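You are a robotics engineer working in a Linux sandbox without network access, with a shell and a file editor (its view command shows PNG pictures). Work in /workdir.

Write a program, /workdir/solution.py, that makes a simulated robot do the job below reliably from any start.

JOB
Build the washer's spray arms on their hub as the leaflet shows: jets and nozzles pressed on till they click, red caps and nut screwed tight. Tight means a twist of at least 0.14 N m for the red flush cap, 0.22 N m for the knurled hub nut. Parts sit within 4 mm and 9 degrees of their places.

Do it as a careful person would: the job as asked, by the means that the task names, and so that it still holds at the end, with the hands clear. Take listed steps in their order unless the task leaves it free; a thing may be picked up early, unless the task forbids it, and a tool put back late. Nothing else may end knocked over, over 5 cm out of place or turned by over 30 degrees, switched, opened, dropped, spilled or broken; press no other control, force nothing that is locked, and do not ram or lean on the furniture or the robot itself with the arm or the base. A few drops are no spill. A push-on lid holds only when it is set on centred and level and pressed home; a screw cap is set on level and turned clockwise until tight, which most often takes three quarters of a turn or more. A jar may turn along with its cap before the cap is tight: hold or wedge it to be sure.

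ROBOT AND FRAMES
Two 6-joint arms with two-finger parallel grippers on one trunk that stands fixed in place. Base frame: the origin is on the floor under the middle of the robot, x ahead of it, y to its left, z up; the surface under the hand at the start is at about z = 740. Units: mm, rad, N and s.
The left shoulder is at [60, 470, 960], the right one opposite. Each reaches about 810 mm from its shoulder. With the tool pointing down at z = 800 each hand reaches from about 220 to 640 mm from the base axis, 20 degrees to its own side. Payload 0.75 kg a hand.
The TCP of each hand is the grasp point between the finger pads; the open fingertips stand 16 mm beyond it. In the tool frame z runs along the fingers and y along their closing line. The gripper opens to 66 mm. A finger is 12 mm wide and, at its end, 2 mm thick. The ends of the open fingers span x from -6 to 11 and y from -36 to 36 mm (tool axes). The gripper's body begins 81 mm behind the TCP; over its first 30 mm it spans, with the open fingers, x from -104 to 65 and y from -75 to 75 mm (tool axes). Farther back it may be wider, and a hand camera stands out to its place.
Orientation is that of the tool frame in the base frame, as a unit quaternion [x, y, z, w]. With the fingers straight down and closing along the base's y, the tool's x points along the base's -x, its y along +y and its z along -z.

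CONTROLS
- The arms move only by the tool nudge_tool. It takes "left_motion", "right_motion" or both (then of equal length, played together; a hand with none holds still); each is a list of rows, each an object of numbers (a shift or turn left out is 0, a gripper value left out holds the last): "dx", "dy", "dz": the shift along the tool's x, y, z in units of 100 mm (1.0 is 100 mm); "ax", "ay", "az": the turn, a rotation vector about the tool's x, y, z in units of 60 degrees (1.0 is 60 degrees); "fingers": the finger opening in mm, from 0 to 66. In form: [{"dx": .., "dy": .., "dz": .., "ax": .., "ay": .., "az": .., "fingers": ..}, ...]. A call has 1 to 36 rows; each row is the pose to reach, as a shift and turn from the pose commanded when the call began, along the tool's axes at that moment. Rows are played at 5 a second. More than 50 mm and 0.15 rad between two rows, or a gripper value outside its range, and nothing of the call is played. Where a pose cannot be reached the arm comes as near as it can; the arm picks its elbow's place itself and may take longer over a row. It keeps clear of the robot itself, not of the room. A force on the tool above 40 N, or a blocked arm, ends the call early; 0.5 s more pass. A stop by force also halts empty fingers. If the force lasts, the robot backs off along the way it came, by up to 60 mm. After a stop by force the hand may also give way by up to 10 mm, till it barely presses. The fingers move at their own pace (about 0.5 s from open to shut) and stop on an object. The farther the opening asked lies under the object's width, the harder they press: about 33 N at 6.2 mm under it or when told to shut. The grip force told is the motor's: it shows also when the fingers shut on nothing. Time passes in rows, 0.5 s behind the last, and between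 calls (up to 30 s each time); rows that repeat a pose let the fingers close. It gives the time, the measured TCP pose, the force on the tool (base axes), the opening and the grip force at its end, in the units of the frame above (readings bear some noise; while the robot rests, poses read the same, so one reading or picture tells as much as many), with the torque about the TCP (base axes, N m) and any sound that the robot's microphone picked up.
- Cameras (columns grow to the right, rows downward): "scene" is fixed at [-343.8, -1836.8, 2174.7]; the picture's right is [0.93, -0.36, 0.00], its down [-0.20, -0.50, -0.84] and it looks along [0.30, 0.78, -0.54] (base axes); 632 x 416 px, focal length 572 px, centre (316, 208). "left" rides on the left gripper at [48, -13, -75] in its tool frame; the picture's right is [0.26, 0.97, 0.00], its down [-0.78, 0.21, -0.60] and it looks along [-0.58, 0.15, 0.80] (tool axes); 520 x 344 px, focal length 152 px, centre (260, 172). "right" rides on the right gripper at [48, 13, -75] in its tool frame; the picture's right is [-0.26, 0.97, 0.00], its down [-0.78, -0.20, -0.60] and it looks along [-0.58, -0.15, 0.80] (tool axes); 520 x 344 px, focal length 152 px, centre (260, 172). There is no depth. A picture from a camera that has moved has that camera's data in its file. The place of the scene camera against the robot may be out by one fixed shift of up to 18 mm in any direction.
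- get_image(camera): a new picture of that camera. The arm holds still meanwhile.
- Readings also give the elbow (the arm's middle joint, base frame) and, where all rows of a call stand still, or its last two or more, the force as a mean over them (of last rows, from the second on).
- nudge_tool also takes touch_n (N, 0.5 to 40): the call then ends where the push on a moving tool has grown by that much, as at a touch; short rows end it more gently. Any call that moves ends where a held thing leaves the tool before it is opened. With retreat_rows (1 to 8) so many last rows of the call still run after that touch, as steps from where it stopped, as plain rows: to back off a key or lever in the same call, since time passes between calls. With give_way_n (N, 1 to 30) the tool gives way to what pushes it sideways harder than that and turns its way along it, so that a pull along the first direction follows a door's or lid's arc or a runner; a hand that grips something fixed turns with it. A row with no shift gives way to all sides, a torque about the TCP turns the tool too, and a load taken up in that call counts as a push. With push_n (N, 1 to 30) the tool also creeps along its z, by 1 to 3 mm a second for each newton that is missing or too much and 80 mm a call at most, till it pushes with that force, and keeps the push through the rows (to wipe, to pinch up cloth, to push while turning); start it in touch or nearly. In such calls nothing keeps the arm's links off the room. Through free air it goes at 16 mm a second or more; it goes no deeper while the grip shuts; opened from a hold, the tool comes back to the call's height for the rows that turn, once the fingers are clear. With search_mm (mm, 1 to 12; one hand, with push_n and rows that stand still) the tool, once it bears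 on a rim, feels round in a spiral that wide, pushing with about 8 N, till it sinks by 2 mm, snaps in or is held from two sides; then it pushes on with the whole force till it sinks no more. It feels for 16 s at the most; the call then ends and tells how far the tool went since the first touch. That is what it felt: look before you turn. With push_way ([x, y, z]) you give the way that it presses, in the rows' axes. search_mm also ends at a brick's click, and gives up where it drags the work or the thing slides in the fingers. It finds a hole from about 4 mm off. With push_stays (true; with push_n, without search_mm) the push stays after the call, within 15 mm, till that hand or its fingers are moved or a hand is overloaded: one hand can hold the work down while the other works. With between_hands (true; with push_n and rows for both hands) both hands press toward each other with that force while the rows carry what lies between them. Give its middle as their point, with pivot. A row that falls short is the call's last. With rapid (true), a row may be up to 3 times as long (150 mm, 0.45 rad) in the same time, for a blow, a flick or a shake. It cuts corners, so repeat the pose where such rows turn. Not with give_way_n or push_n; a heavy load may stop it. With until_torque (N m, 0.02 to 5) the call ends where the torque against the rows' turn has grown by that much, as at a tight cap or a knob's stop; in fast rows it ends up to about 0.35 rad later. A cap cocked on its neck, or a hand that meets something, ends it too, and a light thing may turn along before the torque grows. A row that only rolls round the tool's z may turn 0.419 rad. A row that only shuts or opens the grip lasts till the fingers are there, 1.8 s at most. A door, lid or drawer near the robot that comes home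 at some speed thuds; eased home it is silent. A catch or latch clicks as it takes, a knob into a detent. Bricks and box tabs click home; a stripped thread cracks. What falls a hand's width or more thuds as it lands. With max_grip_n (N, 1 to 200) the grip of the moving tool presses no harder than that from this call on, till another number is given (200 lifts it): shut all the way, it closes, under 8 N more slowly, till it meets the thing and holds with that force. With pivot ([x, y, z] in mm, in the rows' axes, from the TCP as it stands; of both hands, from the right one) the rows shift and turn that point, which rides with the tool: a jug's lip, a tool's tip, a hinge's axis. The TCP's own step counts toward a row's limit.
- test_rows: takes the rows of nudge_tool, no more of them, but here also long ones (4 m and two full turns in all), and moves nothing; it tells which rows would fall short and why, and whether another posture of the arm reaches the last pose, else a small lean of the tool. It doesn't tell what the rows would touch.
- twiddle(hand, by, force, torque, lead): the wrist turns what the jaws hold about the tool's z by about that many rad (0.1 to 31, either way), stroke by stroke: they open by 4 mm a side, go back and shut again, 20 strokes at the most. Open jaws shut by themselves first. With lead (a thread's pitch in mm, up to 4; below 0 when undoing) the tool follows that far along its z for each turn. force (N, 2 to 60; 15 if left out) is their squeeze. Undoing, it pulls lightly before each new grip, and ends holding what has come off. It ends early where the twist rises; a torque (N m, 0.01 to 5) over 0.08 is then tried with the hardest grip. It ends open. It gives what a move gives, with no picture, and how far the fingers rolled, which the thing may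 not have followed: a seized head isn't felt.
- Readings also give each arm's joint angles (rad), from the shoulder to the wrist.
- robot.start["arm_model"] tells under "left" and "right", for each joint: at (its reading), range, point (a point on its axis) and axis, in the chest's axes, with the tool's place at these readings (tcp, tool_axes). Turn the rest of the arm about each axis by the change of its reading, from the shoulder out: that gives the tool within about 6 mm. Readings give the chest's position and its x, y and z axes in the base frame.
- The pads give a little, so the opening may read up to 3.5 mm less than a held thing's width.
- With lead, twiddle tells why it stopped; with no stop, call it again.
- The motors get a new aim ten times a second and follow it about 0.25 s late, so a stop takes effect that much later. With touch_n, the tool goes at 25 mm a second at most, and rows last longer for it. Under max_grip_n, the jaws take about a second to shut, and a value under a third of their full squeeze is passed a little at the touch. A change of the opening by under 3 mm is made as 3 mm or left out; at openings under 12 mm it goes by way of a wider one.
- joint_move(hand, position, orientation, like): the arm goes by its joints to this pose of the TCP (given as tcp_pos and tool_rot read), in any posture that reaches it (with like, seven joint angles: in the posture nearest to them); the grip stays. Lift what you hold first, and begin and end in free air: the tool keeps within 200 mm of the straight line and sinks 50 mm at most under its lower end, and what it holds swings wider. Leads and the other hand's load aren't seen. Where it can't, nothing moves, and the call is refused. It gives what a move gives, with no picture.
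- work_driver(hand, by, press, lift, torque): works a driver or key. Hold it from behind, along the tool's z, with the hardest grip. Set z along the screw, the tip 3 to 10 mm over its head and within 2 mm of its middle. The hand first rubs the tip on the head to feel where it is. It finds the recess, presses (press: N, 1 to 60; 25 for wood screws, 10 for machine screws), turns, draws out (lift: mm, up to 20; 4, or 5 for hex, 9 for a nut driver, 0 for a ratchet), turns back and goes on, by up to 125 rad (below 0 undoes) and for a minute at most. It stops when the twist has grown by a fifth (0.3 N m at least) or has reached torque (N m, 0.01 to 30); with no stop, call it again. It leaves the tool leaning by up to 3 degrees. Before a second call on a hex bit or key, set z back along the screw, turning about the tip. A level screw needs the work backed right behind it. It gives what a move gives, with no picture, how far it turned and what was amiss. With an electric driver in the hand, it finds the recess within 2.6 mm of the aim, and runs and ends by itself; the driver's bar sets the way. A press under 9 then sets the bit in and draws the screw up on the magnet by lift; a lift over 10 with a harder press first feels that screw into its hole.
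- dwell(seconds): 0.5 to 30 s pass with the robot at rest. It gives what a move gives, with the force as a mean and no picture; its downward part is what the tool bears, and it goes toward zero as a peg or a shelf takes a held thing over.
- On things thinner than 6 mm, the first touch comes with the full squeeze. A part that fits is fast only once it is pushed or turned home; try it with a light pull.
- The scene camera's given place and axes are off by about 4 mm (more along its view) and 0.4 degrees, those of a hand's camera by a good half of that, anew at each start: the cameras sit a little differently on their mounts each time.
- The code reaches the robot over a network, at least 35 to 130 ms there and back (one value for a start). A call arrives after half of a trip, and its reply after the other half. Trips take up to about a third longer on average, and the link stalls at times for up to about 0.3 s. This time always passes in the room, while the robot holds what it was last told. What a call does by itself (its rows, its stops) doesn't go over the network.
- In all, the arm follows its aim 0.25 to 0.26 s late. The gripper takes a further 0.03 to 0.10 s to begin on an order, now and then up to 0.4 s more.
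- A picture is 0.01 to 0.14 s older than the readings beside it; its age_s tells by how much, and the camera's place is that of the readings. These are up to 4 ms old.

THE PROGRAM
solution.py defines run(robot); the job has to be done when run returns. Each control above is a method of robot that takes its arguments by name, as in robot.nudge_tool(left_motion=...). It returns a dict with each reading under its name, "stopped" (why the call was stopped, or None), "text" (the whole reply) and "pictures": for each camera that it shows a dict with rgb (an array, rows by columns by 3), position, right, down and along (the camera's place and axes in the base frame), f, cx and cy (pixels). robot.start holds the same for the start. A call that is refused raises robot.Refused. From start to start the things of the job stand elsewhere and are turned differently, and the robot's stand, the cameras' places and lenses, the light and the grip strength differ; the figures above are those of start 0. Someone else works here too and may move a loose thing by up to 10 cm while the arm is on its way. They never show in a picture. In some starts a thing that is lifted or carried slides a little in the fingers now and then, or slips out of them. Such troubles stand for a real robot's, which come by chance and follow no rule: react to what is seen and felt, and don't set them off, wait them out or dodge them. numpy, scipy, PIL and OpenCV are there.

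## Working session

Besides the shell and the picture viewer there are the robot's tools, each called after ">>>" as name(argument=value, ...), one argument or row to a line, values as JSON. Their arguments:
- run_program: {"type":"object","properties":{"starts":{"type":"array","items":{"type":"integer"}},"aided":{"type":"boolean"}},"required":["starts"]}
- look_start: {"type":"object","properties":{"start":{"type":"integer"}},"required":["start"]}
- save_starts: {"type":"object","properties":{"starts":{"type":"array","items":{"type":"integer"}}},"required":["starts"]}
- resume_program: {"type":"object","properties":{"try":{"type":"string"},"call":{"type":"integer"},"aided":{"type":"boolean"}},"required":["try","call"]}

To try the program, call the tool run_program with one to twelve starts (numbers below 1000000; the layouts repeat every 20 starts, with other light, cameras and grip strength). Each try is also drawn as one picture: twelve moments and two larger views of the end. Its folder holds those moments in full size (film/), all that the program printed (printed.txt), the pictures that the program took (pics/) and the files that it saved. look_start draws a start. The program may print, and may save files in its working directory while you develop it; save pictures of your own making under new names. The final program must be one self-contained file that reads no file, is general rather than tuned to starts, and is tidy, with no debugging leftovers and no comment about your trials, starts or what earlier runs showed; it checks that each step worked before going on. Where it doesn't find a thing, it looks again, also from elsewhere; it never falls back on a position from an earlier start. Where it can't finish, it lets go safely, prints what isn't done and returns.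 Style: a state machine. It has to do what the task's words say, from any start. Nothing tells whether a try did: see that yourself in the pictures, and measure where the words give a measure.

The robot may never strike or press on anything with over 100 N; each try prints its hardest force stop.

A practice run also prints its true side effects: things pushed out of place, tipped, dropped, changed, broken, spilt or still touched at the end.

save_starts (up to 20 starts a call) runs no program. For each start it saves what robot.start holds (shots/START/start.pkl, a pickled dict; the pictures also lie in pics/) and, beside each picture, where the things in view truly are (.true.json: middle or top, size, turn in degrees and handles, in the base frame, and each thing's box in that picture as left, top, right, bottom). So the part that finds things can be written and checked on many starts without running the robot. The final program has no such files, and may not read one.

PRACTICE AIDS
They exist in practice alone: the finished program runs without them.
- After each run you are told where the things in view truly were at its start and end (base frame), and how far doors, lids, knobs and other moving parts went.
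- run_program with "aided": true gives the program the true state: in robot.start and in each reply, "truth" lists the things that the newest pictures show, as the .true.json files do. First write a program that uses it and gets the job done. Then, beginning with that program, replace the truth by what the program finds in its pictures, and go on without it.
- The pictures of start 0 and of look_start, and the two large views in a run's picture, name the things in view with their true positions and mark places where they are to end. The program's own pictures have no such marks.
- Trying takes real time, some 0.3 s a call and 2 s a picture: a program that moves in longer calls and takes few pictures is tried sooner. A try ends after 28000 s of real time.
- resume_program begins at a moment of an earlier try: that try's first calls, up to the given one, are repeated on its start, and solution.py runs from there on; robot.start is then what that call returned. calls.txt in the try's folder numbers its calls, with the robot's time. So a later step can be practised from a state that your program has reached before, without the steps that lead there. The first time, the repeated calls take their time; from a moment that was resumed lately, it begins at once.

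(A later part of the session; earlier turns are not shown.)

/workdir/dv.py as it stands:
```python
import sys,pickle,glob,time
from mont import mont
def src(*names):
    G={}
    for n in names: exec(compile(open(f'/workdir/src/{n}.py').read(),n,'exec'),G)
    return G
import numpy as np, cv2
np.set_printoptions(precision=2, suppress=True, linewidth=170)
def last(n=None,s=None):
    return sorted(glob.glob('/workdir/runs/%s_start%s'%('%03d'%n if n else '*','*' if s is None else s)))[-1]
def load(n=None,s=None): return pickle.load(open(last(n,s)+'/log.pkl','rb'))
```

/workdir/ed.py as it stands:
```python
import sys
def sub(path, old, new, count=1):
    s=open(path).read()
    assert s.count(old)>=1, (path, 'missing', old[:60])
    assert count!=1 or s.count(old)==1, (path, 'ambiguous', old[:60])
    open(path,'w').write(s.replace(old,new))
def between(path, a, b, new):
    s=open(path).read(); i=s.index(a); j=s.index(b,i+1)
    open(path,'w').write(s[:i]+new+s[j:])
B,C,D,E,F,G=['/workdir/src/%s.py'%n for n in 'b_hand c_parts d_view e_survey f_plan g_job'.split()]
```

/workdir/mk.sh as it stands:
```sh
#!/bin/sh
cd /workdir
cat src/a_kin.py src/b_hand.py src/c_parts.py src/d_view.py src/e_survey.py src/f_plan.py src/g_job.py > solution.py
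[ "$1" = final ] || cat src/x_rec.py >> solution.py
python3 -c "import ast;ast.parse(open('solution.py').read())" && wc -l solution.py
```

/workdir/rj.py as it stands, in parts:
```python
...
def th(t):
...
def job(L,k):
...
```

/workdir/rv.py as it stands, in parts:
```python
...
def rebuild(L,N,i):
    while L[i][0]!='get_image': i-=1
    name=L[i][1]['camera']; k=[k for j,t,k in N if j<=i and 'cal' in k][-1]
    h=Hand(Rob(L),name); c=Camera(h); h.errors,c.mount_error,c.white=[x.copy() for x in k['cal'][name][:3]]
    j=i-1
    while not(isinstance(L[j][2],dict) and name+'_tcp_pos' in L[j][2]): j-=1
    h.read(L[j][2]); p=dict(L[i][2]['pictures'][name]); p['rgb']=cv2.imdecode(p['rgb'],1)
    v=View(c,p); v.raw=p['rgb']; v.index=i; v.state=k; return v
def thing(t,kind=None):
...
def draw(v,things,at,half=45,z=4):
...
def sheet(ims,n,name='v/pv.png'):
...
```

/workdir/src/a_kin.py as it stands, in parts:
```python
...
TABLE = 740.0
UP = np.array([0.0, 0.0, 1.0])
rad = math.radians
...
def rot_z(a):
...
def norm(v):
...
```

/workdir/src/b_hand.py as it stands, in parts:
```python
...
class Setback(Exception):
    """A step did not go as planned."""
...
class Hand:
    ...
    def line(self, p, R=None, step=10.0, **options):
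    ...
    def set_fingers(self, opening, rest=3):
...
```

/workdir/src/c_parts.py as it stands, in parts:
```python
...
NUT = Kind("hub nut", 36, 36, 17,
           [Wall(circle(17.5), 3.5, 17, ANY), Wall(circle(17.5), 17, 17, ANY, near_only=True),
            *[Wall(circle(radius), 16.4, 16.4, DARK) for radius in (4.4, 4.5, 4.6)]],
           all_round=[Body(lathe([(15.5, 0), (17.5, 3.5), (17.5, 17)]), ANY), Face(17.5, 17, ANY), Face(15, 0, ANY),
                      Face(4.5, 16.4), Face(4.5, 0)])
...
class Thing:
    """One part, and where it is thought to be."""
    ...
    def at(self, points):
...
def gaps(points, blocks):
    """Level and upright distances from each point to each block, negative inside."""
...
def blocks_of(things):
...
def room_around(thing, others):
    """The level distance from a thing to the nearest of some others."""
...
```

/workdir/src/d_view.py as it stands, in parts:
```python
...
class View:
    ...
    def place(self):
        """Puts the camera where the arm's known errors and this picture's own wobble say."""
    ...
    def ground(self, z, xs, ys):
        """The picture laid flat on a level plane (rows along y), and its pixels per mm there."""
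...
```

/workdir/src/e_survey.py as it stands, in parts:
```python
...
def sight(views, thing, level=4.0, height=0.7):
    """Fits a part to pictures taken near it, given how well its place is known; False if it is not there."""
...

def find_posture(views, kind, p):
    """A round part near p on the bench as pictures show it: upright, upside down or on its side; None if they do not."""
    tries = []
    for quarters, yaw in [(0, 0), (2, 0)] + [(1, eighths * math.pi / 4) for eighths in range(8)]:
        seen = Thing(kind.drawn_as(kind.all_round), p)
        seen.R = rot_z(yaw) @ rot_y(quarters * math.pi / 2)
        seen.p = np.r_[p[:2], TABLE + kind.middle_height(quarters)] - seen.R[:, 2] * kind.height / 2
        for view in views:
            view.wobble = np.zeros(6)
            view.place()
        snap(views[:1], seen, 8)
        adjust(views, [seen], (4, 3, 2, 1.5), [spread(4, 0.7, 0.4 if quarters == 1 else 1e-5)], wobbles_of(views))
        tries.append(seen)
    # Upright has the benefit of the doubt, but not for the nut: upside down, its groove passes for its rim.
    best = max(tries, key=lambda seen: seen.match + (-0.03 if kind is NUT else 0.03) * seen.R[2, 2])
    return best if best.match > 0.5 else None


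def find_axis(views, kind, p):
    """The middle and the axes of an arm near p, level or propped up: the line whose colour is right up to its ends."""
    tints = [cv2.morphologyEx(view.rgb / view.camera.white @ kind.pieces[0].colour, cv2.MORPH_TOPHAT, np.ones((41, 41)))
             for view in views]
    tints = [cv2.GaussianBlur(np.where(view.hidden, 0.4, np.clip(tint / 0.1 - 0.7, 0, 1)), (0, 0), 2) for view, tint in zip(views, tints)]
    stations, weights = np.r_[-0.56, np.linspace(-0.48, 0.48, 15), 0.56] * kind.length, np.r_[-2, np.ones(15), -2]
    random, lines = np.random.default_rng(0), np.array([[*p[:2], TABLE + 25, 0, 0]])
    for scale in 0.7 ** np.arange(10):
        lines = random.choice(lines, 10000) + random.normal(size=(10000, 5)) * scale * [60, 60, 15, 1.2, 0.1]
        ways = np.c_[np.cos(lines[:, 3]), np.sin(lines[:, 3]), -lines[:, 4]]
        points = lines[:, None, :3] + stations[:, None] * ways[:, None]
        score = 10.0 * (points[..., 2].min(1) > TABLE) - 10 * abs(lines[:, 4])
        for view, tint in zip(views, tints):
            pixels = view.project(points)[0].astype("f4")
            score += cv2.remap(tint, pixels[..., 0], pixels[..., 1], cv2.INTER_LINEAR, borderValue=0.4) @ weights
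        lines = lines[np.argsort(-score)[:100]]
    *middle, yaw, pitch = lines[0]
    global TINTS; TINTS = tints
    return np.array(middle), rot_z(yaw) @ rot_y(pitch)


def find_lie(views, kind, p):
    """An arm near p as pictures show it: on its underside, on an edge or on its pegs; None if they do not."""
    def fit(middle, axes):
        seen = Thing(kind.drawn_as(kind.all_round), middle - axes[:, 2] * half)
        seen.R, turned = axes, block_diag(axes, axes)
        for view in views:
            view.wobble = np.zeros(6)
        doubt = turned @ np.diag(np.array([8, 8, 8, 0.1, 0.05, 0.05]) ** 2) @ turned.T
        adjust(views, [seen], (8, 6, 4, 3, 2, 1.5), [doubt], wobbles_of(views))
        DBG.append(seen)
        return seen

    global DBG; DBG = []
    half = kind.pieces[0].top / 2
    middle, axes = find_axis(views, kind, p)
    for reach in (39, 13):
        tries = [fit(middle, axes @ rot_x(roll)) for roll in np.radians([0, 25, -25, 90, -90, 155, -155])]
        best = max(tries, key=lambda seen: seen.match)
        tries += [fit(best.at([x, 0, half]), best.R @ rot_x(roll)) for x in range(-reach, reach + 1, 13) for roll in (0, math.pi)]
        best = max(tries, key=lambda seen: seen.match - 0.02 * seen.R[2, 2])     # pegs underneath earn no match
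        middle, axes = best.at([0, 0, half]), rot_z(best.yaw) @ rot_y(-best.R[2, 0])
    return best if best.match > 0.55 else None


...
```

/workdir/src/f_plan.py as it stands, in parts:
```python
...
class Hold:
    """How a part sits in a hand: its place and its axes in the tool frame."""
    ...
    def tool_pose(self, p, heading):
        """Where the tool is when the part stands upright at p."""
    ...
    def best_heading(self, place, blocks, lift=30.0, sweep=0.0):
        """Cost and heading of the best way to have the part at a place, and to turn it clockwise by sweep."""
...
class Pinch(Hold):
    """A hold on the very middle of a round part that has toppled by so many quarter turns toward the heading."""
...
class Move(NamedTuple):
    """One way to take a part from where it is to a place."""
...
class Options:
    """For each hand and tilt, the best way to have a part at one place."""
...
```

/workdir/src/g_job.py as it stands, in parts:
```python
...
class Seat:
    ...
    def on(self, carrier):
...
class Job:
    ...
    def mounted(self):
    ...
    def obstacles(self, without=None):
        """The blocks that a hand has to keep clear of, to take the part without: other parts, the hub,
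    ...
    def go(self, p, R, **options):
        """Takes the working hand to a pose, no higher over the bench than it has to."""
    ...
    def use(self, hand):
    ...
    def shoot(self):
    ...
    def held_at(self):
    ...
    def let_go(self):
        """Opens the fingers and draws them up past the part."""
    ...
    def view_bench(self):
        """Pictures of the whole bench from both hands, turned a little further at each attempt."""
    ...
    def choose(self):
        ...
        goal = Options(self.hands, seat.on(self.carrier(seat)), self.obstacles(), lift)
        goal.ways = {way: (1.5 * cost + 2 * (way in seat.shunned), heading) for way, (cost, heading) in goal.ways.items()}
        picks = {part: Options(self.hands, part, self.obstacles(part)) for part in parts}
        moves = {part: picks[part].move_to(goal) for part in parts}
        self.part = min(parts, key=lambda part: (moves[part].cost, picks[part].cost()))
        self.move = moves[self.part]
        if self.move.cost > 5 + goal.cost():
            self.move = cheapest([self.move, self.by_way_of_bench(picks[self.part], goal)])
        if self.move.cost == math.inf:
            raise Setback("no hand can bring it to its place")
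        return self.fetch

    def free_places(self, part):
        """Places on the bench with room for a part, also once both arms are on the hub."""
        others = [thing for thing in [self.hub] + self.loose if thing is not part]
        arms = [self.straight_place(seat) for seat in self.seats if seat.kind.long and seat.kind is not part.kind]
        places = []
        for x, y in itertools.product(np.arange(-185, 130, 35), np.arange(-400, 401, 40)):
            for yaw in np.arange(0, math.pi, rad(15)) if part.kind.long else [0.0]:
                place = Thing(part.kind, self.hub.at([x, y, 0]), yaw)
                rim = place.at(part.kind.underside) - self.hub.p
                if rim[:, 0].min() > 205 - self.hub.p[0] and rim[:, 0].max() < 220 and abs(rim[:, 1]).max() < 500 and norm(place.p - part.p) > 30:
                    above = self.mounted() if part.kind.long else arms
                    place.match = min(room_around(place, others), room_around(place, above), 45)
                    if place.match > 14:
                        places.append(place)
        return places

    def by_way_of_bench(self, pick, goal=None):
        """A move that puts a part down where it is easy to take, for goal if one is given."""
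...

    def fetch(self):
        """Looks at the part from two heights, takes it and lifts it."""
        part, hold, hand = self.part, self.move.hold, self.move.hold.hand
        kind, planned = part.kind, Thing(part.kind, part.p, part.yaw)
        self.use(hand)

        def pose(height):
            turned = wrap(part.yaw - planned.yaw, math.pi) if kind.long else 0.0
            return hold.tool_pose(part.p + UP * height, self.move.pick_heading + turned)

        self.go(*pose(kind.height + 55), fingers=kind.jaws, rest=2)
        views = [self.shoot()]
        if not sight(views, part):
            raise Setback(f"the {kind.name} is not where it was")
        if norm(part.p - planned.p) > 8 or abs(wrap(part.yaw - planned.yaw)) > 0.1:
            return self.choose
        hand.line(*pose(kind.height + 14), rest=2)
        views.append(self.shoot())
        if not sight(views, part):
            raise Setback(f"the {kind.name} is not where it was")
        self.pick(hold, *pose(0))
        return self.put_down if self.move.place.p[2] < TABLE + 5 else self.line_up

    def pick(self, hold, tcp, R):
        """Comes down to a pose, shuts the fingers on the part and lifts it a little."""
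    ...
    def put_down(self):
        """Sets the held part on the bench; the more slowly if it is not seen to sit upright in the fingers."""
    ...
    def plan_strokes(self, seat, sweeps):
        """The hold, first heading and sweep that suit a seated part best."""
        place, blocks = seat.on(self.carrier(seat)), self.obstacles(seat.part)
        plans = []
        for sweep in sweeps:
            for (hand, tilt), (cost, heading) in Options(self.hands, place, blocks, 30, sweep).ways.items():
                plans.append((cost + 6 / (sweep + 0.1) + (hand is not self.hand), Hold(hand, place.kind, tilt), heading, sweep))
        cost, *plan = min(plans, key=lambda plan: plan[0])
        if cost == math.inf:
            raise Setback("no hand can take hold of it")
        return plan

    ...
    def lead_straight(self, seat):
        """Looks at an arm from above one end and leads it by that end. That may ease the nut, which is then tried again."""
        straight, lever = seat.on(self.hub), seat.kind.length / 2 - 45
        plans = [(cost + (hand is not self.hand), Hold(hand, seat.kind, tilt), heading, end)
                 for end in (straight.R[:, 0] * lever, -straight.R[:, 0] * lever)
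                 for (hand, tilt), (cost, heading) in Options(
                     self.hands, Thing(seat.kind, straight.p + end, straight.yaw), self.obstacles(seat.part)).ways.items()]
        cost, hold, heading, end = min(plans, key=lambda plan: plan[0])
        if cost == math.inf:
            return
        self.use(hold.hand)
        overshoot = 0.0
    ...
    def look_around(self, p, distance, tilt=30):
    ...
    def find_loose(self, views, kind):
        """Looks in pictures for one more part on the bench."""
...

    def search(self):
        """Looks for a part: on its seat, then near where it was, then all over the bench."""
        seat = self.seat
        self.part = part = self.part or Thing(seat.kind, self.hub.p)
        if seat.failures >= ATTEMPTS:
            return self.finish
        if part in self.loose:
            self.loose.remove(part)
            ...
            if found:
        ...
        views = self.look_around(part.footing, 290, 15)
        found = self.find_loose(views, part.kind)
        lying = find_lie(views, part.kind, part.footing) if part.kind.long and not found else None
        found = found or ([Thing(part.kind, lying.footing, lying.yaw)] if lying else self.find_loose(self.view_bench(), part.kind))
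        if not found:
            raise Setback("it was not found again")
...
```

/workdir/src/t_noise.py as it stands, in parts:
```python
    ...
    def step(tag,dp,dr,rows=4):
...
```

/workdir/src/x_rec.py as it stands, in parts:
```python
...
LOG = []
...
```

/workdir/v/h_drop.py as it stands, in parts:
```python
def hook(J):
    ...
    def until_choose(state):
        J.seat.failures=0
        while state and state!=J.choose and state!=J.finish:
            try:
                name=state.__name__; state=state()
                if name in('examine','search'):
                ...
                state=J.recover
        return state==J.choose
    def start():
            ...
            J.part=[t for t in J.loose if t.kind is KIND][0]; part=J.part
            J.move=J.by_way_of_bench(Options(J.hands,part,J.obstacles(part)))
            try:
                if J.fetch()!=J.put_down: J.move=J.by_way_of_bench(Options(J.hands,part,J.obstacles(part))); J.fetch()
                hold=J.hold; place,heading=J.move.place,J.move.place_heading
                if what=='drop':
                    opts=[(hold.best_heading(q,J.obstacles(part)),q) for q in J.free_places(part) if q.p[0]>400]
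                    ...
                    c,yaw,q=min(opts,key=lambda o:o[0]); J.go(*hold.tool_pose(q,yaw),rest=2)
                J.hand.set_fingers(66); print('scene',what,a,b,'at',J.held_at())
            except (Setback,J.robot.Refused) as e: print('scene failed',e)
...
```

View /workdir/v/pv.png

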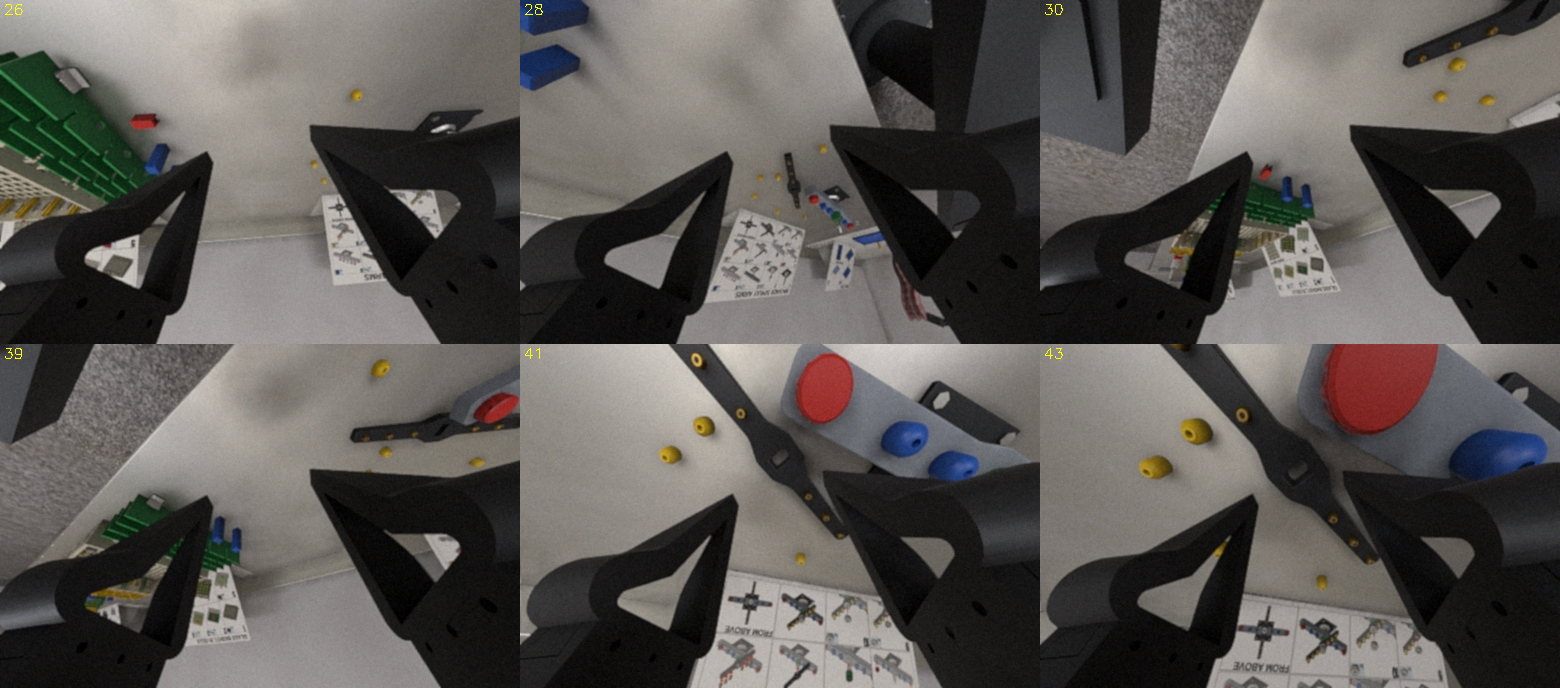

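```bash
cd /workdir && python3 - <<'E'
from ed import *
sub(G,'''        if self.move.cost == math.inf:
            raise Setback("no hand can bring it to its place")
        return self.fetch
''','''        if seat.kind.long and (self.move.cost == math.inf or room_around(self.part, [self.hub] + self.mounted()) < 2):
            return self.draw_out
        if self.move.cost == math.inf:
            raise Setback("no hand can bring it to its place")
        return self.fetch
''')
sub(G,'''    def fetch(self):
''','''    def end_grip(self, arm, blocks):
        """The cost, hold and heading of the best grip near an end of an arm, and the way from its middle to there."""
        lever = arm.R[:, 0] * (arm.kind.length / 2 - 45)
        plans = [(cost + (hand is not self.hand), Hold(hand, arm.kind, tilt), heading, end) for end in (lever, -lever)
                 for (hand, tilt), (cost, heading) in Options(self.hands, Thing(arm.kind, arm.p + end, arm.yaw), blocks).ways.items()]
        return min(plans, key=lambda plan: plan[0], default=(math.inf, None, 0.0, lever))

    def draw_out(self):
        """Slides an arm that lies too near the assembly to be lifted away from it, by one end."""
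        part, blocks = self.part, self.obstacles(self.part)
        self.seat.failures += 1
        cost, hold, heading, end = self.end_grip(part, blocks)
        if cost == math.inf:
            raise Setback("no hand can take hold of it")

        def merit(shift):
            steps = [Thing(part.kind, part.p + shift * share, part.yaw) for share in (0.3, 0.6, 1)]
            free = self.fits_on_bench(steps[-1]) and all(hold.cost(step.p + end, heading, blocks, 30) < math.inf for step in steps)
            return free, sum(room_around(step, [self.hub] + self.mounted()) for step in steps)

        shift = max((rot_z(rad(way)) @ [by, 0, 0] for way in range(0, 360, 20) for by in (0, 35, 70)), key=merit)
        self.use(hold.hand)
        self.go(*hold.tool_pose(part.p + end + UP * 30, heading), fingers=part.kind.jaws, rest=2)
        self.hand.line(*hold.tool_pose(part.p + end, heading), step=6)
        self.hand.set_fingers(0, 4)
        self.hand.line(self.hand.goal[0] + shift + UP * 2, free=False)
        self.hold, part.p = hold, part.p + shift
        self.let_go()
        return self.search

    def fetch(self):
''')
sub(G,'''                rim = place.at(part.kind.underside) - self.hub.p
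                if rim[:, 0].min() > 205 - self.hub.p[0] and rim[:, 0].max() < 220 and abs(rim[:, 1]).max() < 500 and norm(place.p - part.p) > 30:
''','''                if self.fits_on_bench(place) and norm(place.p - part.p) > 30:
''')
sub(G,'''    def free_places(self, part):
''','''    def fits_on_bench(self, place):
        x, y = place.at(place.kind.underside)[:, :2].T
        return x.min() > 205 and x.max() < self.hub.p[0] + 220 and abs(y - self.hub.p[1]).max() < 500

    def free_places(self, part):
''')
between(G,'''        straight, lever = seat.on(self.hub), seat.kind.length / 2 - 45
''','''        if cost == math.inf:
            return
''','''        straight = seat.on(self.hub)
        cost, hold, heading, end = self.end_grip(straight, self.obstacles(seat.part))
''')
sub('v/h_drop.py',"J.hand.set_fingers(66); print('scene',what,a,b,'at',J.held_at())","J.hand.set_fingers(66); print('scene',what,a,b,'at',J.held_at()); part.p=np.r_[J.held_at()[:2],TABLE]; J.hold=None")
sub('v/h_drop.py',"""        while state and state!=J.choose and state!=J.finish:
            try:
""","""        while state and state not in(J.fetch,J.finish):
            try:
                if state==J.draw_out: print('  draw_out',len(LOG)-1)
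""")
sub('v/h_drop.py',"return state==J.choose","return state==J.fetch")
sub('v/h_drop.py',"""            J.move=J.by_way_of_bench(Options(J.hands,part,J.obstacles(part)))
            try:
                if J.fetch()!=J.put_down: J.move=J.by_way_of_bench(Options(J.hands,part,J.obstacles(part))); J.fetch()
""","""            J.move=J.by_way_of_bench(Options(J.hands,part,J.obstacles(part)))
            try:
                if J.move.cost==math.inf: print('no move'); break
                if J.fetch()!=J.put_down: J.move=J.by_way_of_bench(Options(J.hands,part,J.obstacles(part))); J.fetch()
""")
E
cat > v/t.py <<'E'
from rj import *
# would draw_out trigger at any ordinary choose for an arm?
for d in sorted(glob.glob('runs/04[035]_start*')):
    L,N=pickle.load(open(d+'/log.pkl','rb')); out=[]
    for i,t,k in N:
        if t=='>fetch' and 'arm' in k['part'][0] and k['seat'] in(1,9):
            J=job(L,k); out.append(round(room_around(th(k['part']),[J.hub]+J.mounted())))
    print(d[-7:],out,end='; ')
E
PYTHONPATH=.:$PYTHONPATH python3 v/t.py
```

```text
start32 [189, 55, 46]; start33 [169, 59, 43]; start34 []; start35 [165, 153]; start36 [119, 35]; start37 [193, 222, 42, 42, 38]; start38 [187, 87, 109]; start39 [169, 28, 37]; start40 [158, 89, 109]; start41 [175, 84, 65]; start42 [132, 190, 190]; start43 [176, 40]; start44 [165, 184, 154]; start45 [154, 165, 216, 60]; start46 [164, 19, 75]; start47 [161, 106, 31]; start48 [372, 179, 44, 33]; start49 [165, 64]; start50 [211, 79]; start51 [166, 61]; start52 [189, 54, 248, 52, 46]; start53 [169, 61, 45, 177]; start54 [168, 43]; start59 [168, 28, 28]; start55 [165, 155]; start56 [119, 35]; start57 [194, 42, 38]; start58 [187, 88, 109]; start60 [157, 88, 109]; start61 [176]; start62 [132, 189, 190, 166]; start63 [176, 40]; start64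 [164, 182]; start67 [161, 108, 32]; start70 [211, 79, 199, 97]; start74 [168, 43]; 
```

```bash
cd /workdir && (echo "SEED=0; KIND=RINSE_ARM; FIRST=None; SCENES=[('wash arm',(110,122),88),('yellow nozzle',(60,3),24),('wash arm',(80,-122),100),('drop',60,90),('drop',-50,70),('drop',70,110),('wash arm',(20,122),88)]"; cat v/h_drop.py) > v/h.py; python3 mkres.py 45 64 9 v/h.py
```

```text
2137 solution.py
resume try=045_start64 call=658
```

>>> resume_program(
  try="045_start64",
  call=658,
  aided=true,
)

```text
start 64: the program ran to its end; ended at 1547 s after 232 calls; force stops 0; side effects: none; picture: runs/051_start64/film.png
truly, at the start (base frame, mm): grey wash arm middle [470.0, 245.0, 756.0], turned 0.0 degrees; black rinse arm middle [480.0, -429.0, 752.0], turned -40.0 degrees; green spacer middle [478.0, -155.0, 753.0], turned 122.0 degrees; white thrust ring middle [358.0, -108.0, 744.0], turned -175.0 degrees; white thrust ring middle [277.0, 149.0, 744.0], turned 38.0 degrees; blue jet middle [367.0, 19.0, 749.0], turned -7.0 degrees; blue jet middle [423.0, 184.0, 749.0], turned -112.0 degrees; blue jet middle [473.0, 476.0, 749.0], turned -138.0 degrees; blue jet middle [359.0, -45.0, 749.0], turned 82.0 degrees; red flush cap middle [371.0, 402.0, 748.0], turned -99.0 degrees; red flush cap middle [628.0, 359.0, 748.0], turned -120.0 degrees; yellow nozzle middle [663.0, -67.0, 748.0], turned -17.0 degrees; yellow nozzle middle [514.0, -233.0, 748.0], turned -41.0 degrees; yellow nozzle middle [624.0, 71.0, 748.0], turned -60.0 degrees; yellow nozzle middle [372.0, -239.0, 748.0], turned -57.0 degrees; yellow nozzle middle [553.0, -264.0, 748.0], turned 104.0 degrees
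truly, at the end (base frame, mm): grey wash arm middle [470.0, 0.0, 795.0], turned -93.0 degrees; black rinse arm middle [378.0, 69.0, 752.0], turned -118.0 degrees; green spacer middle [469.0, 0.0, 816.0], turned 105.0 degrees; white thrust ring middle [277.0, 149.0, 744.0], turned 38.0 degrees; blue jet middle [467.0, -50.0, 812.0], turned -7.0 degrees; blue jet middle [465.0, -95.0, 812.0], turned -176.0 degrees; blue jet middle [475.0, 95.0, 812.0], turned 179.0 degrees; blue jet middle [473.0, 50.0, 812.0], turned 92.0 degrees; red flush cap middle [478.0, 153.0, 811.0], turned -128.0 degrees; red flush cap middle [462.0, -153.0, 811.0], turned 167.0 degrees; yellow nozzle middle [666.0, -68.0, 748.0], turned -15.0 degrees; yellow nozzle middle [624.0, 71.0, 748.0], turned -60.0 degrees; yellow nozzle middle [372.0, -239.0, 748.0], turned -57.0 degrees; knurled hub nut middle [494.0, 360.0, 748.0], turned -169.0 degrees; red clip middle [400.0, -615.0, 752.0], turned -90.0 degrees; blue stacking post middle [470.0, -620.0, 775.0], turned -90.0 degrees
w': -120.0, 'tilt': 0, 'foot_top_z': [740.0, 764.0]}
scene yellow nozzle (60, 3) 24 at [ 366.3  -176.41  763.17]
  57 search -> examine [ 373.8  -173.55  748.  ] [-0.   0.  87.5] m 0.57 {'centre': [371.0, -176.0, 764.0], 'yaw': -95.0, 'tilt': 6, 'foot_top_z': [739.0, 789.0]}
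  63 examine -> turn_up [ 368.41 -173.95  761.69] [  3.   -4.9 -94.3] m 0.94 {'centre': [371.0, -176.0, 764.0], 'yaw': -95.0, 'tilt': 6, 'foot_top_z': [739.0, 789.0]}
  84 examine -> choose [ 491.32 -396.02  749.46] [-0.9  0.3 14.9] m 0.95 {'centre': [493.0, -399.0, 752.0], 'yaw': -165.0, 'tilt': 0, 'foot_top_z': [740.0, 764.0]}
scene wash arm (80, -122) 100 at [ 382.   -111.14  839.48]
  104 search -> choose [ 382.86 -110.77  748.  ] [  0.    0.  107.2] m 0.94 {'centre': [385.0, -114.0, 752.0], 'yaw': 107.0, 'tilt': 0, 'foot_top_z': [740.0, 764.0]}
scene drop 60 90 at [522.55 303.39 840.05]
  125 search -> choose [525.27 279.53 748.  ] [ -0.   0. 179.] m 0.91 {'centre': [530.0, 274.0, 752.0], 'yaw': 179.0, 'tilt': 0, 'foot_top_z': [740.0, 764.0]}
scene drop -50 70 at [412.71 270.63 818.11]
  145 search -> examine [424.89 297.6  748.  ] [  0.    0.  -29.5] m 0.00 {'centre': [429.0, 292.0, 752.0], 'yaw': 150.0, 'tilt': 180, 'foot_top_z': [740.0, 764.0]}
  151 examine -> turn_up [424.32 297.09 753.92] [-176.3   -0.3  150.6] m 0.70 {'centre': [429.0, 292.0, 752.0], 'yaw': 150.0, 'tilt': 180, 'foot_top_z': [740.0, 764.0]}
  ! 156 turn_up the fingers shut to 0 mm
  165 search -> examine [442.31 317.27 748.  ] [  0.    0.  -29.2] m 0.00 {'centre': [446.0, 313.0, 752.0], 'yaw': 150.0, 'tilt': 156, 'foot_top_z': [733.0, 772.0]}
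  171 examine -> turn_up [443.09 318.8  753.54] [-151.6   -0.   150.7] m 0.69 {'centre': [446.0, 313.0, 752.0], 'yaw': 150.0, 'tilt': 156, 'foot_top_z': [733.0, 772.0]}
  192 examine -> choose [449.86 281.45 747.01] [ -0.8   0.1 -44.8] m 0.93 {'centre': [454.0, 276.0, 752.0], 'yaw': 135.0, 'tilt': 0, 'foot_top_z': [740.0, 764.0]}
scene drop 70 110 at [536.65 260.61 863.58]
  212 search -> choose [542.1  259.57 748.  ] [ -0.    0.  161.2] m 0.93 {'centre': [547.0, 254.0, 752.0], 'yaw': 161.0, 'tilt': 0, 'foot_top_z': [740.0, 764.0]}
scene wash arm (20, 122) 88 at [368.74  82.41 825.87]
  232 search -> choose [374.49  72.59 748.  ] [ 0.   0.  62.3] m 0.91 {'centre': [378.0, 69.0, 752.0], 'yaw': -118.0, 'tilt': 0, 'foot_top_z': [740.0, 764.0]}
Not done: rinse arm, yellow nozzle, yellow nozzle, yellow nozzle, yellow nozzle, yellow nozzle, yellow nozzle, white ring, hub nut
```

```bash
cd /workdir && head -8 runs/051_start64/printed.txt | cut -c1-220; python3 - <<'E'
from rv import *
L,N=load(51,64)
idx=[i for i in range(20,40) if L[i][0]=='get_image'][:3]+[i for i in range(145,160) if L[i][0]=='get_image'][-3:]
ims=[cv2.imdecode(list(L[i][2]['pictures'].values())[0]['rgb'],1)[:,:,::-1].copy() for i in idx]
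for im,i in zip(ims,idx): cv2.putText(im,str(i),(3,14),0,.5,(0,255,255),1)
sheet([im[:260] for im in ims],3)
E
```

```text
scene wash arm (110, 122) 88 at [ 513.79 -152.4   825.82]
  22 search -> choose [ 513.32 -152.46  748.  ] [-0.  0. 60.] m 0.94 {'centre': [515.0, -156.0, 752.0], 'yaw': -120.0, 'tilt': 0, 'foot_top_z': [740.0, 764.0]}
  draw_out 22
  35 search -> choose [ 578.32 -175.25  748.  ] [ 0.   0.  59.9] m 0.94 {'centre': [580.0, -179.0, 752.0], 'yaw': -120.0, 'tilt': 0, 'foot_top_z': [740.0, 764.0]}
scene yellow nozzle (60, 3) 24 at [ 366.3  -176.41  763.17]
  57 search -> examine [ 373.8  -173.55  748.  ] [-0.   0.  87.5] m 0.57 {'centre': [371.0, -176.0, 764.0], 'yaw': -95.0, 'tilt': 6, 'foot_top_z': [739.0, 789.0]}
  63 examine -> turn_up [ 368.41 -173.95  761.69] [  3.   -4.9 -94.3] m 0.94 {'centre': [371.0, -176.0, 764.0], 'yaw': -95.0, 'tilt': 6, 'foot_top_z': [739.0, 789.0]}
  84 examine -> choose [ 491.32 -396.02  749.46] [-0.9  0.3 14.9] m 0.95 {'centre': [493.0, -399.0, 752.0], 'yaw': -165.0, 'tilt': 0, 'foot_top_z': [740.0, 764.0]}
```

View /workdir/v/pv.png

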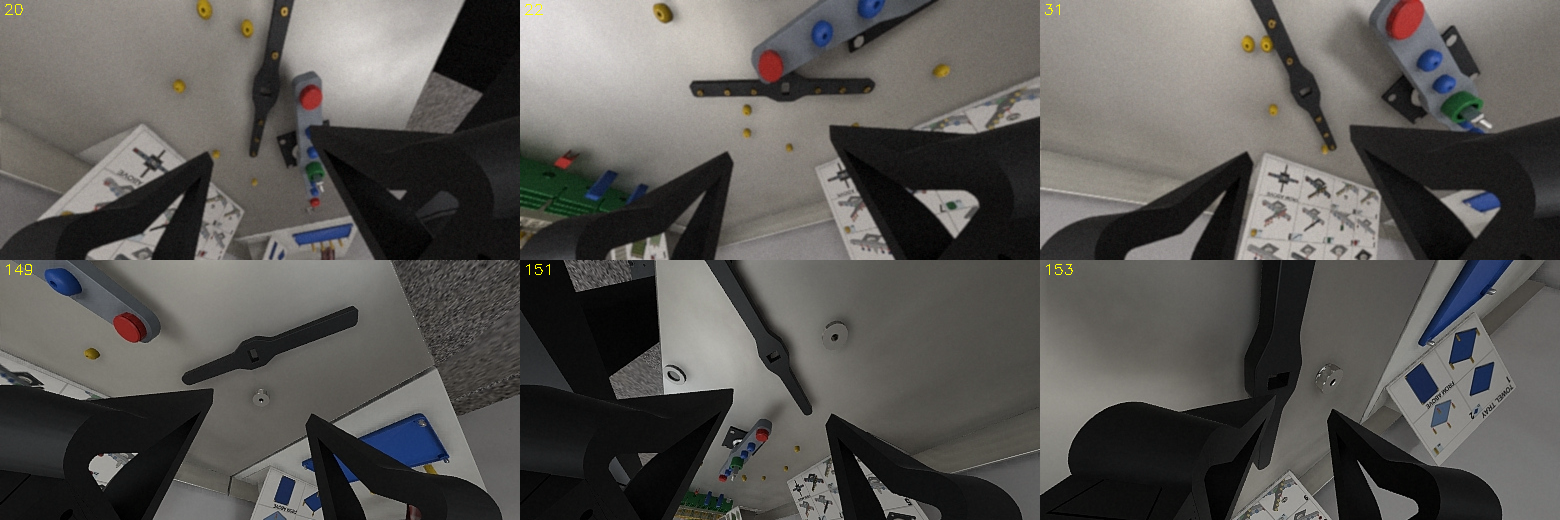

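```bash
cd /workdir && cat > v/h_nut.py <<'E'

def hook(J):
    def truth(kind):
        for n,kw,r in LOG[::-1]:
            if isinstance(r,dict) and n=='get_image':
                c=[x for x in r.get('truth',[]) if kind.name in x['name']]
                if c: return {a:b for a,b in c[0].items() if a not in('name','box','size')}
    def start():
        J.seat=J.seats[-1]
        for n,(x,y,sw) in enumerate(SPOTS):
            part=J.part=[t for t in J.loose if t.kind is NUT][0]; hand=J.hands[0]; J.use(hand); blocks=J.obstacles(part)
            take,leave=Pinch(hand,NUT,rad(50),0),Pinch(hand,NUT,rad(-40),1)
            c,h=take.best_heading(part,blocks); place=Thing(NUT,[x,y,TABLE]); c2,h2=min((leave.cost(place.p,rad(sw+d),blocks,30)+abs(d)/5,rad(sw+d)) for d in range(-90,91,15)); print('stage',c,c2)
            J.go(*take.tool_pose(part.p+UP*45,h),fingers=52,rest=2); sight([J.shoot()],part)
            J.pick(take,*take.tool_pose(part.p,h)); J.hold=leave; J.move=Move(0,leave,h,place,h2); J.put_down()
            true=part.p.copy()
            for k,(dx,dy) in enumerate(LOOKS):
                J.seat.failures=k; J.look_around(true+[dx,dy,0],290,15); print('  look',len(LOG)-1,truth(NUT))
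            J.seat.failures=0; part.p=true+[LOOKS[0][0],LOOKS[0][1],0]
            state=J.search if SEARCH else J.examine
            if not SEARCH: part.p=true
            while state!=J.choose:
                try:
                    name=state.__name__; state=state(); print(' ',len(LOG)-1,name,'->',state.__name__,J.part.p,truth(NUT))
                except Setback as e:
                    print('  !',name,e); J.seat.failures+=1; state=J.recover
                    if J.seat.failures>2: return None
    J.survey=start
E
(echo "SPOTS=[(330,300,-60),(380,450,20),(300,380,-120)]; LOOKS=[(50,-40),(-30,70)]; SEARCH=0"; cat v/h_nut.py) > v/h.py; python3 mkres.py 45 64 9 v/h.py
```

```text
2137 solution.py
resume try=045_start64 call=658
```

>>> resume_program(
  try="045_start64",
  call=658,
  aided=true,
)

```text
start 64: the program ran to its end; ended at 1278 s after 99 calls; force stops 0; side effects: none; picture: runs/052_start64/film.png
truly, at the start (base frame, mm): grey wash arm middle [470.0, 245.0, 756.0], turned 0.0 degrees; black rinse arm middle [480.0, -429.0, 752.0], turned -40.0 degrees; green spacer middle [478.0, -155.0, 753.0], turned 122.0 degrees; white thrust ring middle [358.0, -108.0, 744.0], turned -175.0 degrees; white thrust ring middle [277.0, 149.0, 744.0], turned 38.0 degrees; blue jet middle [367.0, 19.0, 749.0], turned -7.0 degrees; blue jet middle [423.0, 184.0, 749.0], turned -112.0 degrees; blue jet middle [473.0, 476.0, 749.0], turned -138.0 degrees; blue jet middle [359.0, -45.0, 749.0], turned 82.0 degrees; red flush cap middle [371.0, 402.0, 748.0], turned -99.0 degrees; red flush cap middle [628.0, 359.0, 748.0], turned -120.0 degrees; yellow nozzle middle [663.0, -67.0, 748.0], turned -17.0 degrees; yellow nozzle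 middle [514.0, -233.0, 748.0], turned -41.0 degrees; yellow nozzle middle [624.0, 71.0, 748.0], turned -60.0 degrees; yellow nozzle middle [372.0, -239.0, 748.0], turned -57.0 degrees; yellow nozzle middle [553.0, -264.0, 748.0], turned 104.0 degrees
truly, at the end (base frame, mm): grey wash arm middle [470.0, 0.0, 795.0], turned -93.0 degrees; black rinse arm middle [480.0, -429.0, 752.0], turned -40.0 degrees; green spacer middle [469.0, 0.0, 816.0], turned 105.0 degrees; white thrust ring middle [277.0, 149.0, 744.0], turned 38.0 degrees; blue jet middle [467.0, -50.0, 812.0], turned -7.0 degrees; blue jet middle [465.0, -95.0, 812.0], turned -176.0 degrees; blue jet middle [475.0, 95.0, 812.0], turned 179.0 degrees; blue jet middle [473.0, 50.0, 812.0], turned 92.0 degrees; red flush cap middle [478.0, 153.0, 811.0], turned -128.0 degrees; red flush cap middle [462.0, -153.0, 811.0], turned 167.0 degrees; yellow nozzle middle [663.0, -67.0, 748.0], turned -17.0 degrees; yellow nozzle middle [514.0, -233.0, 748.0], turned -41.0 degrees; yellow nozzle middle [624.0, 71.0, 748.0], turned -60.0 degrees; yellow nozzle middle [372.0, -239.0, 748.0], turned -57.0 degrees; yellow nozzle middle [553.0, -264.0, 748.0], turned 104.0 degrees; yellow nozzle middle [636.0, -210.0, 748.0], turned -14.0 degrees
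stage 1.55634557980764 1.1649374052831871
  look 24 {'centre': [344.0, 304.0, 757.0], 'yaw': 30.0, 'tilt': 90, 'foot_top_z': [735.0, 779.0]}
  look 30 {'centre': [344.0, 304.0, 757.0], 'yaw': 30.0, 'tilt': 90, 'foot_top_z': [735.0, 779.0]}
  36 examine -> turn_up [336.85 308.73 740.  ] {'centre': [344.0, 304.0, 757.0], 'yaw': 30.0, 'tilt': 90, 'foot_top_z': [735.0, 779.0]}
  ! turn_up the fingers shut to 17 mm
  44 recover -> search [336.15 311.94 740.  ] {'centre': [344.0, 304.0, 757.0], 'yaw': 30.0, 'tilt': 90, 'foot_top_z': [735.0, 779.0]}
  ! search it was not found again
Not done: rinse arm, yellow nozzle, yellow nozzle, yellow nozzle, yellow nozzle, yellow nozzle, yellow nozzle, white ring, hub nut
```

```bash
cd /workdir && python3 tr.py 052 64 30 41 -a -d | cut -c1-160 | tail -22; python3 - <<'E'
from rv import *
L,N=load(52,64)
idx=[i for i in range(18,52) if L[i][0]=='get_image']; print(idx)
ims=[]
for i in idx:
    v=rebuild(L,N,i); ims.append(draw(v,[],[341,308,757],half=32,z=4))
sheet(ims,6)
E
```

```text
   31 drive l at [312.9 324.3 913.2] miss [-1.0 0.4 -0.8] [0.1 0.2 0.0] F [1 1 3] T [0.02 0.08 -0.02] op 65.9  
   33 drive l at [299.9 303.1 913.4] miss [-1.2 -0.1 -0.6] [0.0 0.0 -0.1] F [-2 4 -0] T [-0.08 0.04 -0.06] op 65.9  
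   35 drive l at [339.4 325.9 914.6] miss [1.3 -1.7 0.6] [-0.3 -0.2 0.2] F [-3 -0 0] T [0.01 0.08 -0.03] op 65.9  
   36 adj hub nut [325.5 305.2 740.3] moved [1.5 1.7 0.3] [-0.0 0.0 -0.0] m 0.26
   36 adj hub nut [321.8 290.9 756.7] moved [-0.8 -1.0 -0.3] [-0.0 0.0 -0.0] m 0.15
   36 adj hub nut [328.4 310.0 757.4] moved [0.5 2.1 -0.6] [0.0 0.0 -8.6] m 0.53
   36 adj hub nut [334.3 297.0 758.3] moved [2.4 -2.0 0.3] [-0.0 0.0 13.4] m 0.46
   36 adj hub nut [328.9 287.3 758.5] moved [-1.7 0.3 0.5] [-0.0 -0.0 -7.2] m 0.33
   36 adj hub nut [332.3 292.7 757.1] moved [1.6 -2.7 -0.9] [0.0 0.0 -12.0] m 0.34
   36 adj hub nut [344.6 304.6 758.9] moved [-0.3 1.0 0.9] [-0.0 0.0 3.0] m 0.36
   36 adj hub nut [344.5 314.6 757.3] moved [0.7 0.7 -0.7] [-0.0 0.0 8.0] m 0.42
   36 adj hub nut [331.4 304.5 758.6] moved [0.8 -0.3 0.6] [-0.0 0.0 -4.0] m 0.31
   36 adj hub nut [324.3 298.6 758.6] moved [0.4 0.8 0.6] [-0.0 0.0 -14.2] m 0.23
   37 drive l at [347.5 306.5 812.0] miss [-0.3 -0.6 1.6] [-0.3 0.1 0.3] F [-5 2 2] T [-0.07 -0.08 -0.01] op 52.1  
   38 adj hub nut [327.7 313.2 757.5] moved [-0.7 3.2 0.1] [-0.0 -0.0 0.0] m 0.39
   39 drive l at [346.9 311.0 771.8] miss [-0.3 0.7 1.4] [0.0 -0.1 0.2] F [1 -1 2] T [0.05 0.09 0.09] op 52.1  
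   40 drive l at [347.2 311.1 765.2] miss [0.0 0.9 -0.1] [0.1 0.1 0.1] F [-6 1 3] T [0.02 0.08 0.10] op 52.1  
41 1164s !grip Setback('the fingers shut to 17 mm')
41 1164s !pick Setback('the fingers shut to 17 mm')
41 1164s !turn_up Setback('the fingers shut to 17 mm')
41 1164s >recover  l seat 17
[20, 22, 24, 26, 28, 30, 32, 34, 36, 38, 46, 48, 50]
```

View /workdir/v/pv.png

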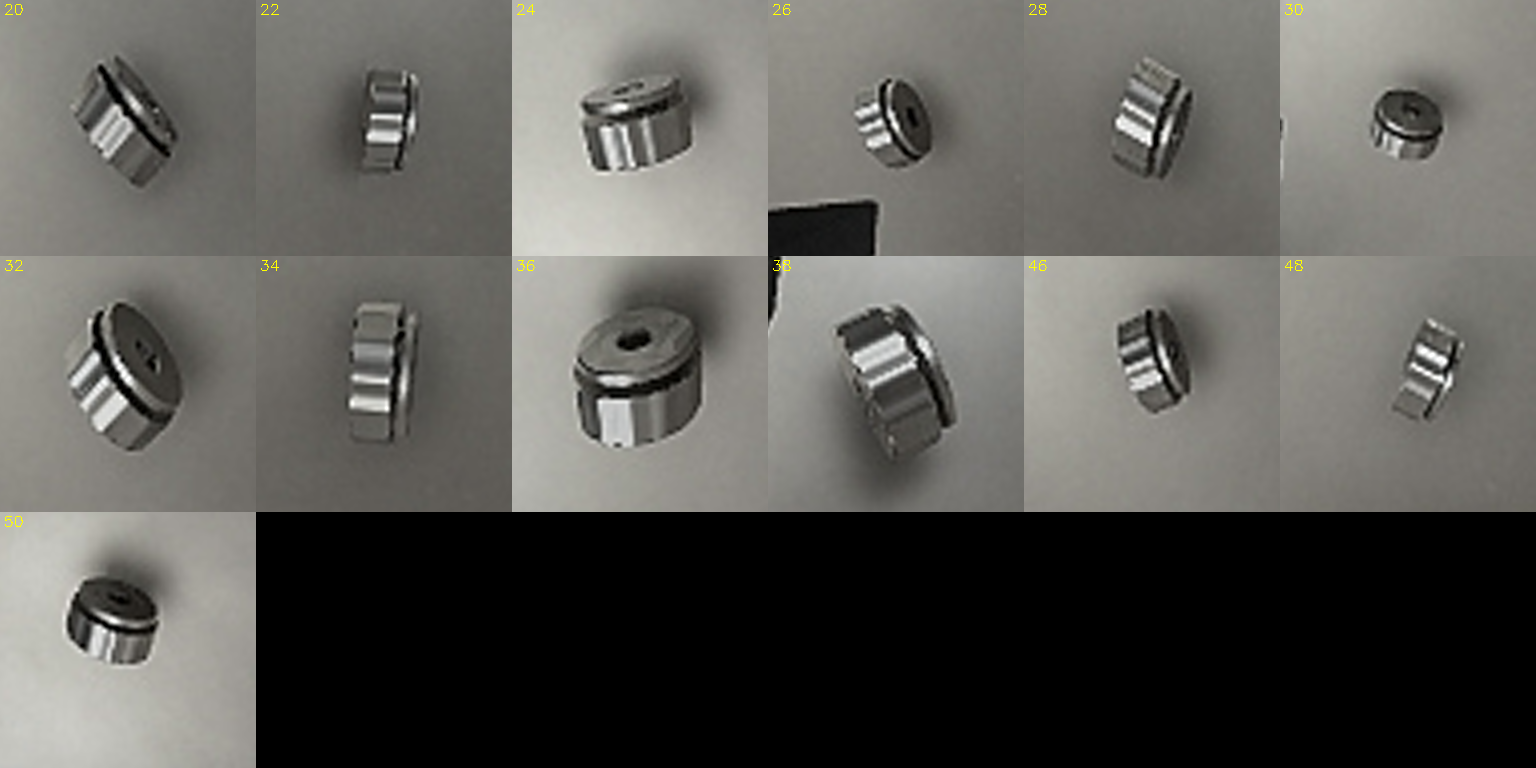

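```bash
cd /workdir && python3 - <<'E'
from ed import *
sub(E,'''def find_posture(''','''def find_lump(views, kind, p, known):
    """The place near p where the pictures best show something of a part's size, other than the known things."""
    xs, ys = p[0] + np.arange(-210, 210, 3.0), p[1] + np.arange(-210, 210, 3.0)
    score, count = 0.0, 1.0
    for view in views:
        image, sharpness = view.ground(TABLE + kind.width / 2, xs, ys)
        grey = np.log(image.mean(2) + 0.1)
        edges = np.minimum(np.hypot(cv2.Sobel(grey, -1, 1, 0), cv2.Sobel(grey, -1, 0, 1)), 1.0)
        seen = cv2.erode(np.float32(sharpness > 0), np.ones((7, 7)))
        score = score + seen * (cv2.GaussianBlur(edges, (0, 0), kind.width / 10) - 2 * cv2.GaussianBlur(edges, (0, 0), kind.width / 3))
        count = count + seen
    places = np.stack(np.broadcast_arrays(xs[None], ys[:, None], TABLE), -1).reshape(-1, 3)
    score = (score / count).ravel() * (gaps(places, blocks_of(known))[0].min(1) > 12)
    global SC; SC = score.max()
    return [Thing(kind, places[np.argmax(score)])] if score.max() > 0.1 else []


def find_posture(''')
E
cat > v/t.py <<'E'
from rv import *
L,N=load(52,64)
k=[k for i,t,k in N if t=='>look_around'][0]
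known=[thing(t) for t in k['loose']+k['mounted']+[k['hub']] if t[0]!='hub nut']
for calls,p in(((20,22,24),(380,260)),((26,28,30),(300,370)),((46,48,50),(336,312)),((32,34,36),(330,300))):
    vs=[rebuild(L,N,i) for i in calls]
    f=find_lump(vs,NUT,np.r_[p,740.],known); print(calls,[t.p for t in f],G['SC'])
    find_lump(vs,NUT,np.r_[p,740.],known+f); print('  next',G['SC'])
    for vv in (vs,[rebuild(L,N,i) for i in (32,34,36)]):
        b=find_posture(vv,NUT,f[0].p)
        if b: print('   ',b.footing,b.R[:,2],b.match)
E
PYTHONPATH=.:$PYTHONPATH python3 v/t.py
```

```text
(20, 22, 24) [array([341., 308., 740.])] 0.22496012
  next 0.0
    [341.29 305.83 740.  ] [-0.66  0.75  0.  ] 0.6648351648351648
    [339.7  308.57 740.  ] [ 0.51 -0.86 -0.  ] 0.8771929824561403
(26, 28, 30) [array([339., 310., 740.])] 0.2172821
  next 0.046130776
    [339.1 309.2 740. ] [ 0.5  -0.86 -0.  ] 0.9281045751633987
    [339.72 308.55 740.  ] [ 0.51 -0.86 -0.  ] 0.868421052631579
(46, 48, 50) [array([333., 318., 740.])] 0.22648892
  next 0.0
    [334.34 314.21 740.  ] [0.13 0.99 0.  ] 0.8765432098765432
    [339.72 308.93 740.  ] [ 0.51 -0.86 -0.  ] 0.8869565217391304
(32, 34, 36) [array([339., 309., 740.])] 0.2184608
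  next 0.037057757
    [339.74 308.52 740.  ] [ 0.51 -0.86 -0.  ] 0.868421052631579
    [339.74 308.52 740.  ] [ 0.51 -0.86 -0.  ] 0.868421052631579
```

```bash
cd /workdir && python3 - <<'E'
from ed import *
sub(E,'''    score = (score / count).ravel() * (gaps(places, blocks_of(known))[0].min(1) > 12)
    global SC; SC = score.max()
    return [Thing(kind, places[np.argmax(score)])] if score.max() > 0.1 else []
''','''    return places[np.argmax((score / count).ravel() * (gaps(places, blocks_of(known))[0].min(1) > 12))]
''')
sub(E,"    global TINTS; TINTS = tints\n","")
sub(E,"        DBG.append(seen)\n","")
sub(E,"    global DBG; DBG = []\n","")
sub(G,'''        found = self.find_loose(views, part.kind)
        lying = find_lie(views, part.kind, part.footing) if part.kind.long and not found else None
        found = found or ([Thing(part.kind, lying.footing, lying.yaw)] if lying else self.find_loose(self.view_bench(), part.kind))
''','''        found = self.find_loose(views, part.kind) or self.find_toppled(views, part) or self.find_loose(self.view_bench(), part.kind)
''')
sub(G,'''    def search(self):
''','''    def find_toppled(self, views, part):
        """Looks in pictures for an arm or the nut, whose outlines change as they topple, near where it was."""
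        kind, seen = part.kind, None
        if kind.long:
            seen = find_lie(views, kind, part.footing)
        elif kind is NUT:
            seen = find_posture(views, kind, find_lump(views, kind, part.footing, [self.hub] + self.loose))
        return [Thing(kind, seen.footing, seen.yaw)] if seen and seen.match > 0.6 else []

    def search(self):
''')
E
(echo "SPOTS=[(330,300,-60),(380,450,20),(300,380,-120)]; LOOKS=[(50,-40)]; SEARCH=1"; cat v/h_nut.py) > v/h.py; python3 mkres.py 45 64 9 v/h.py
```

```text
2156 solution.py
resume try=045_start64 call=658
```

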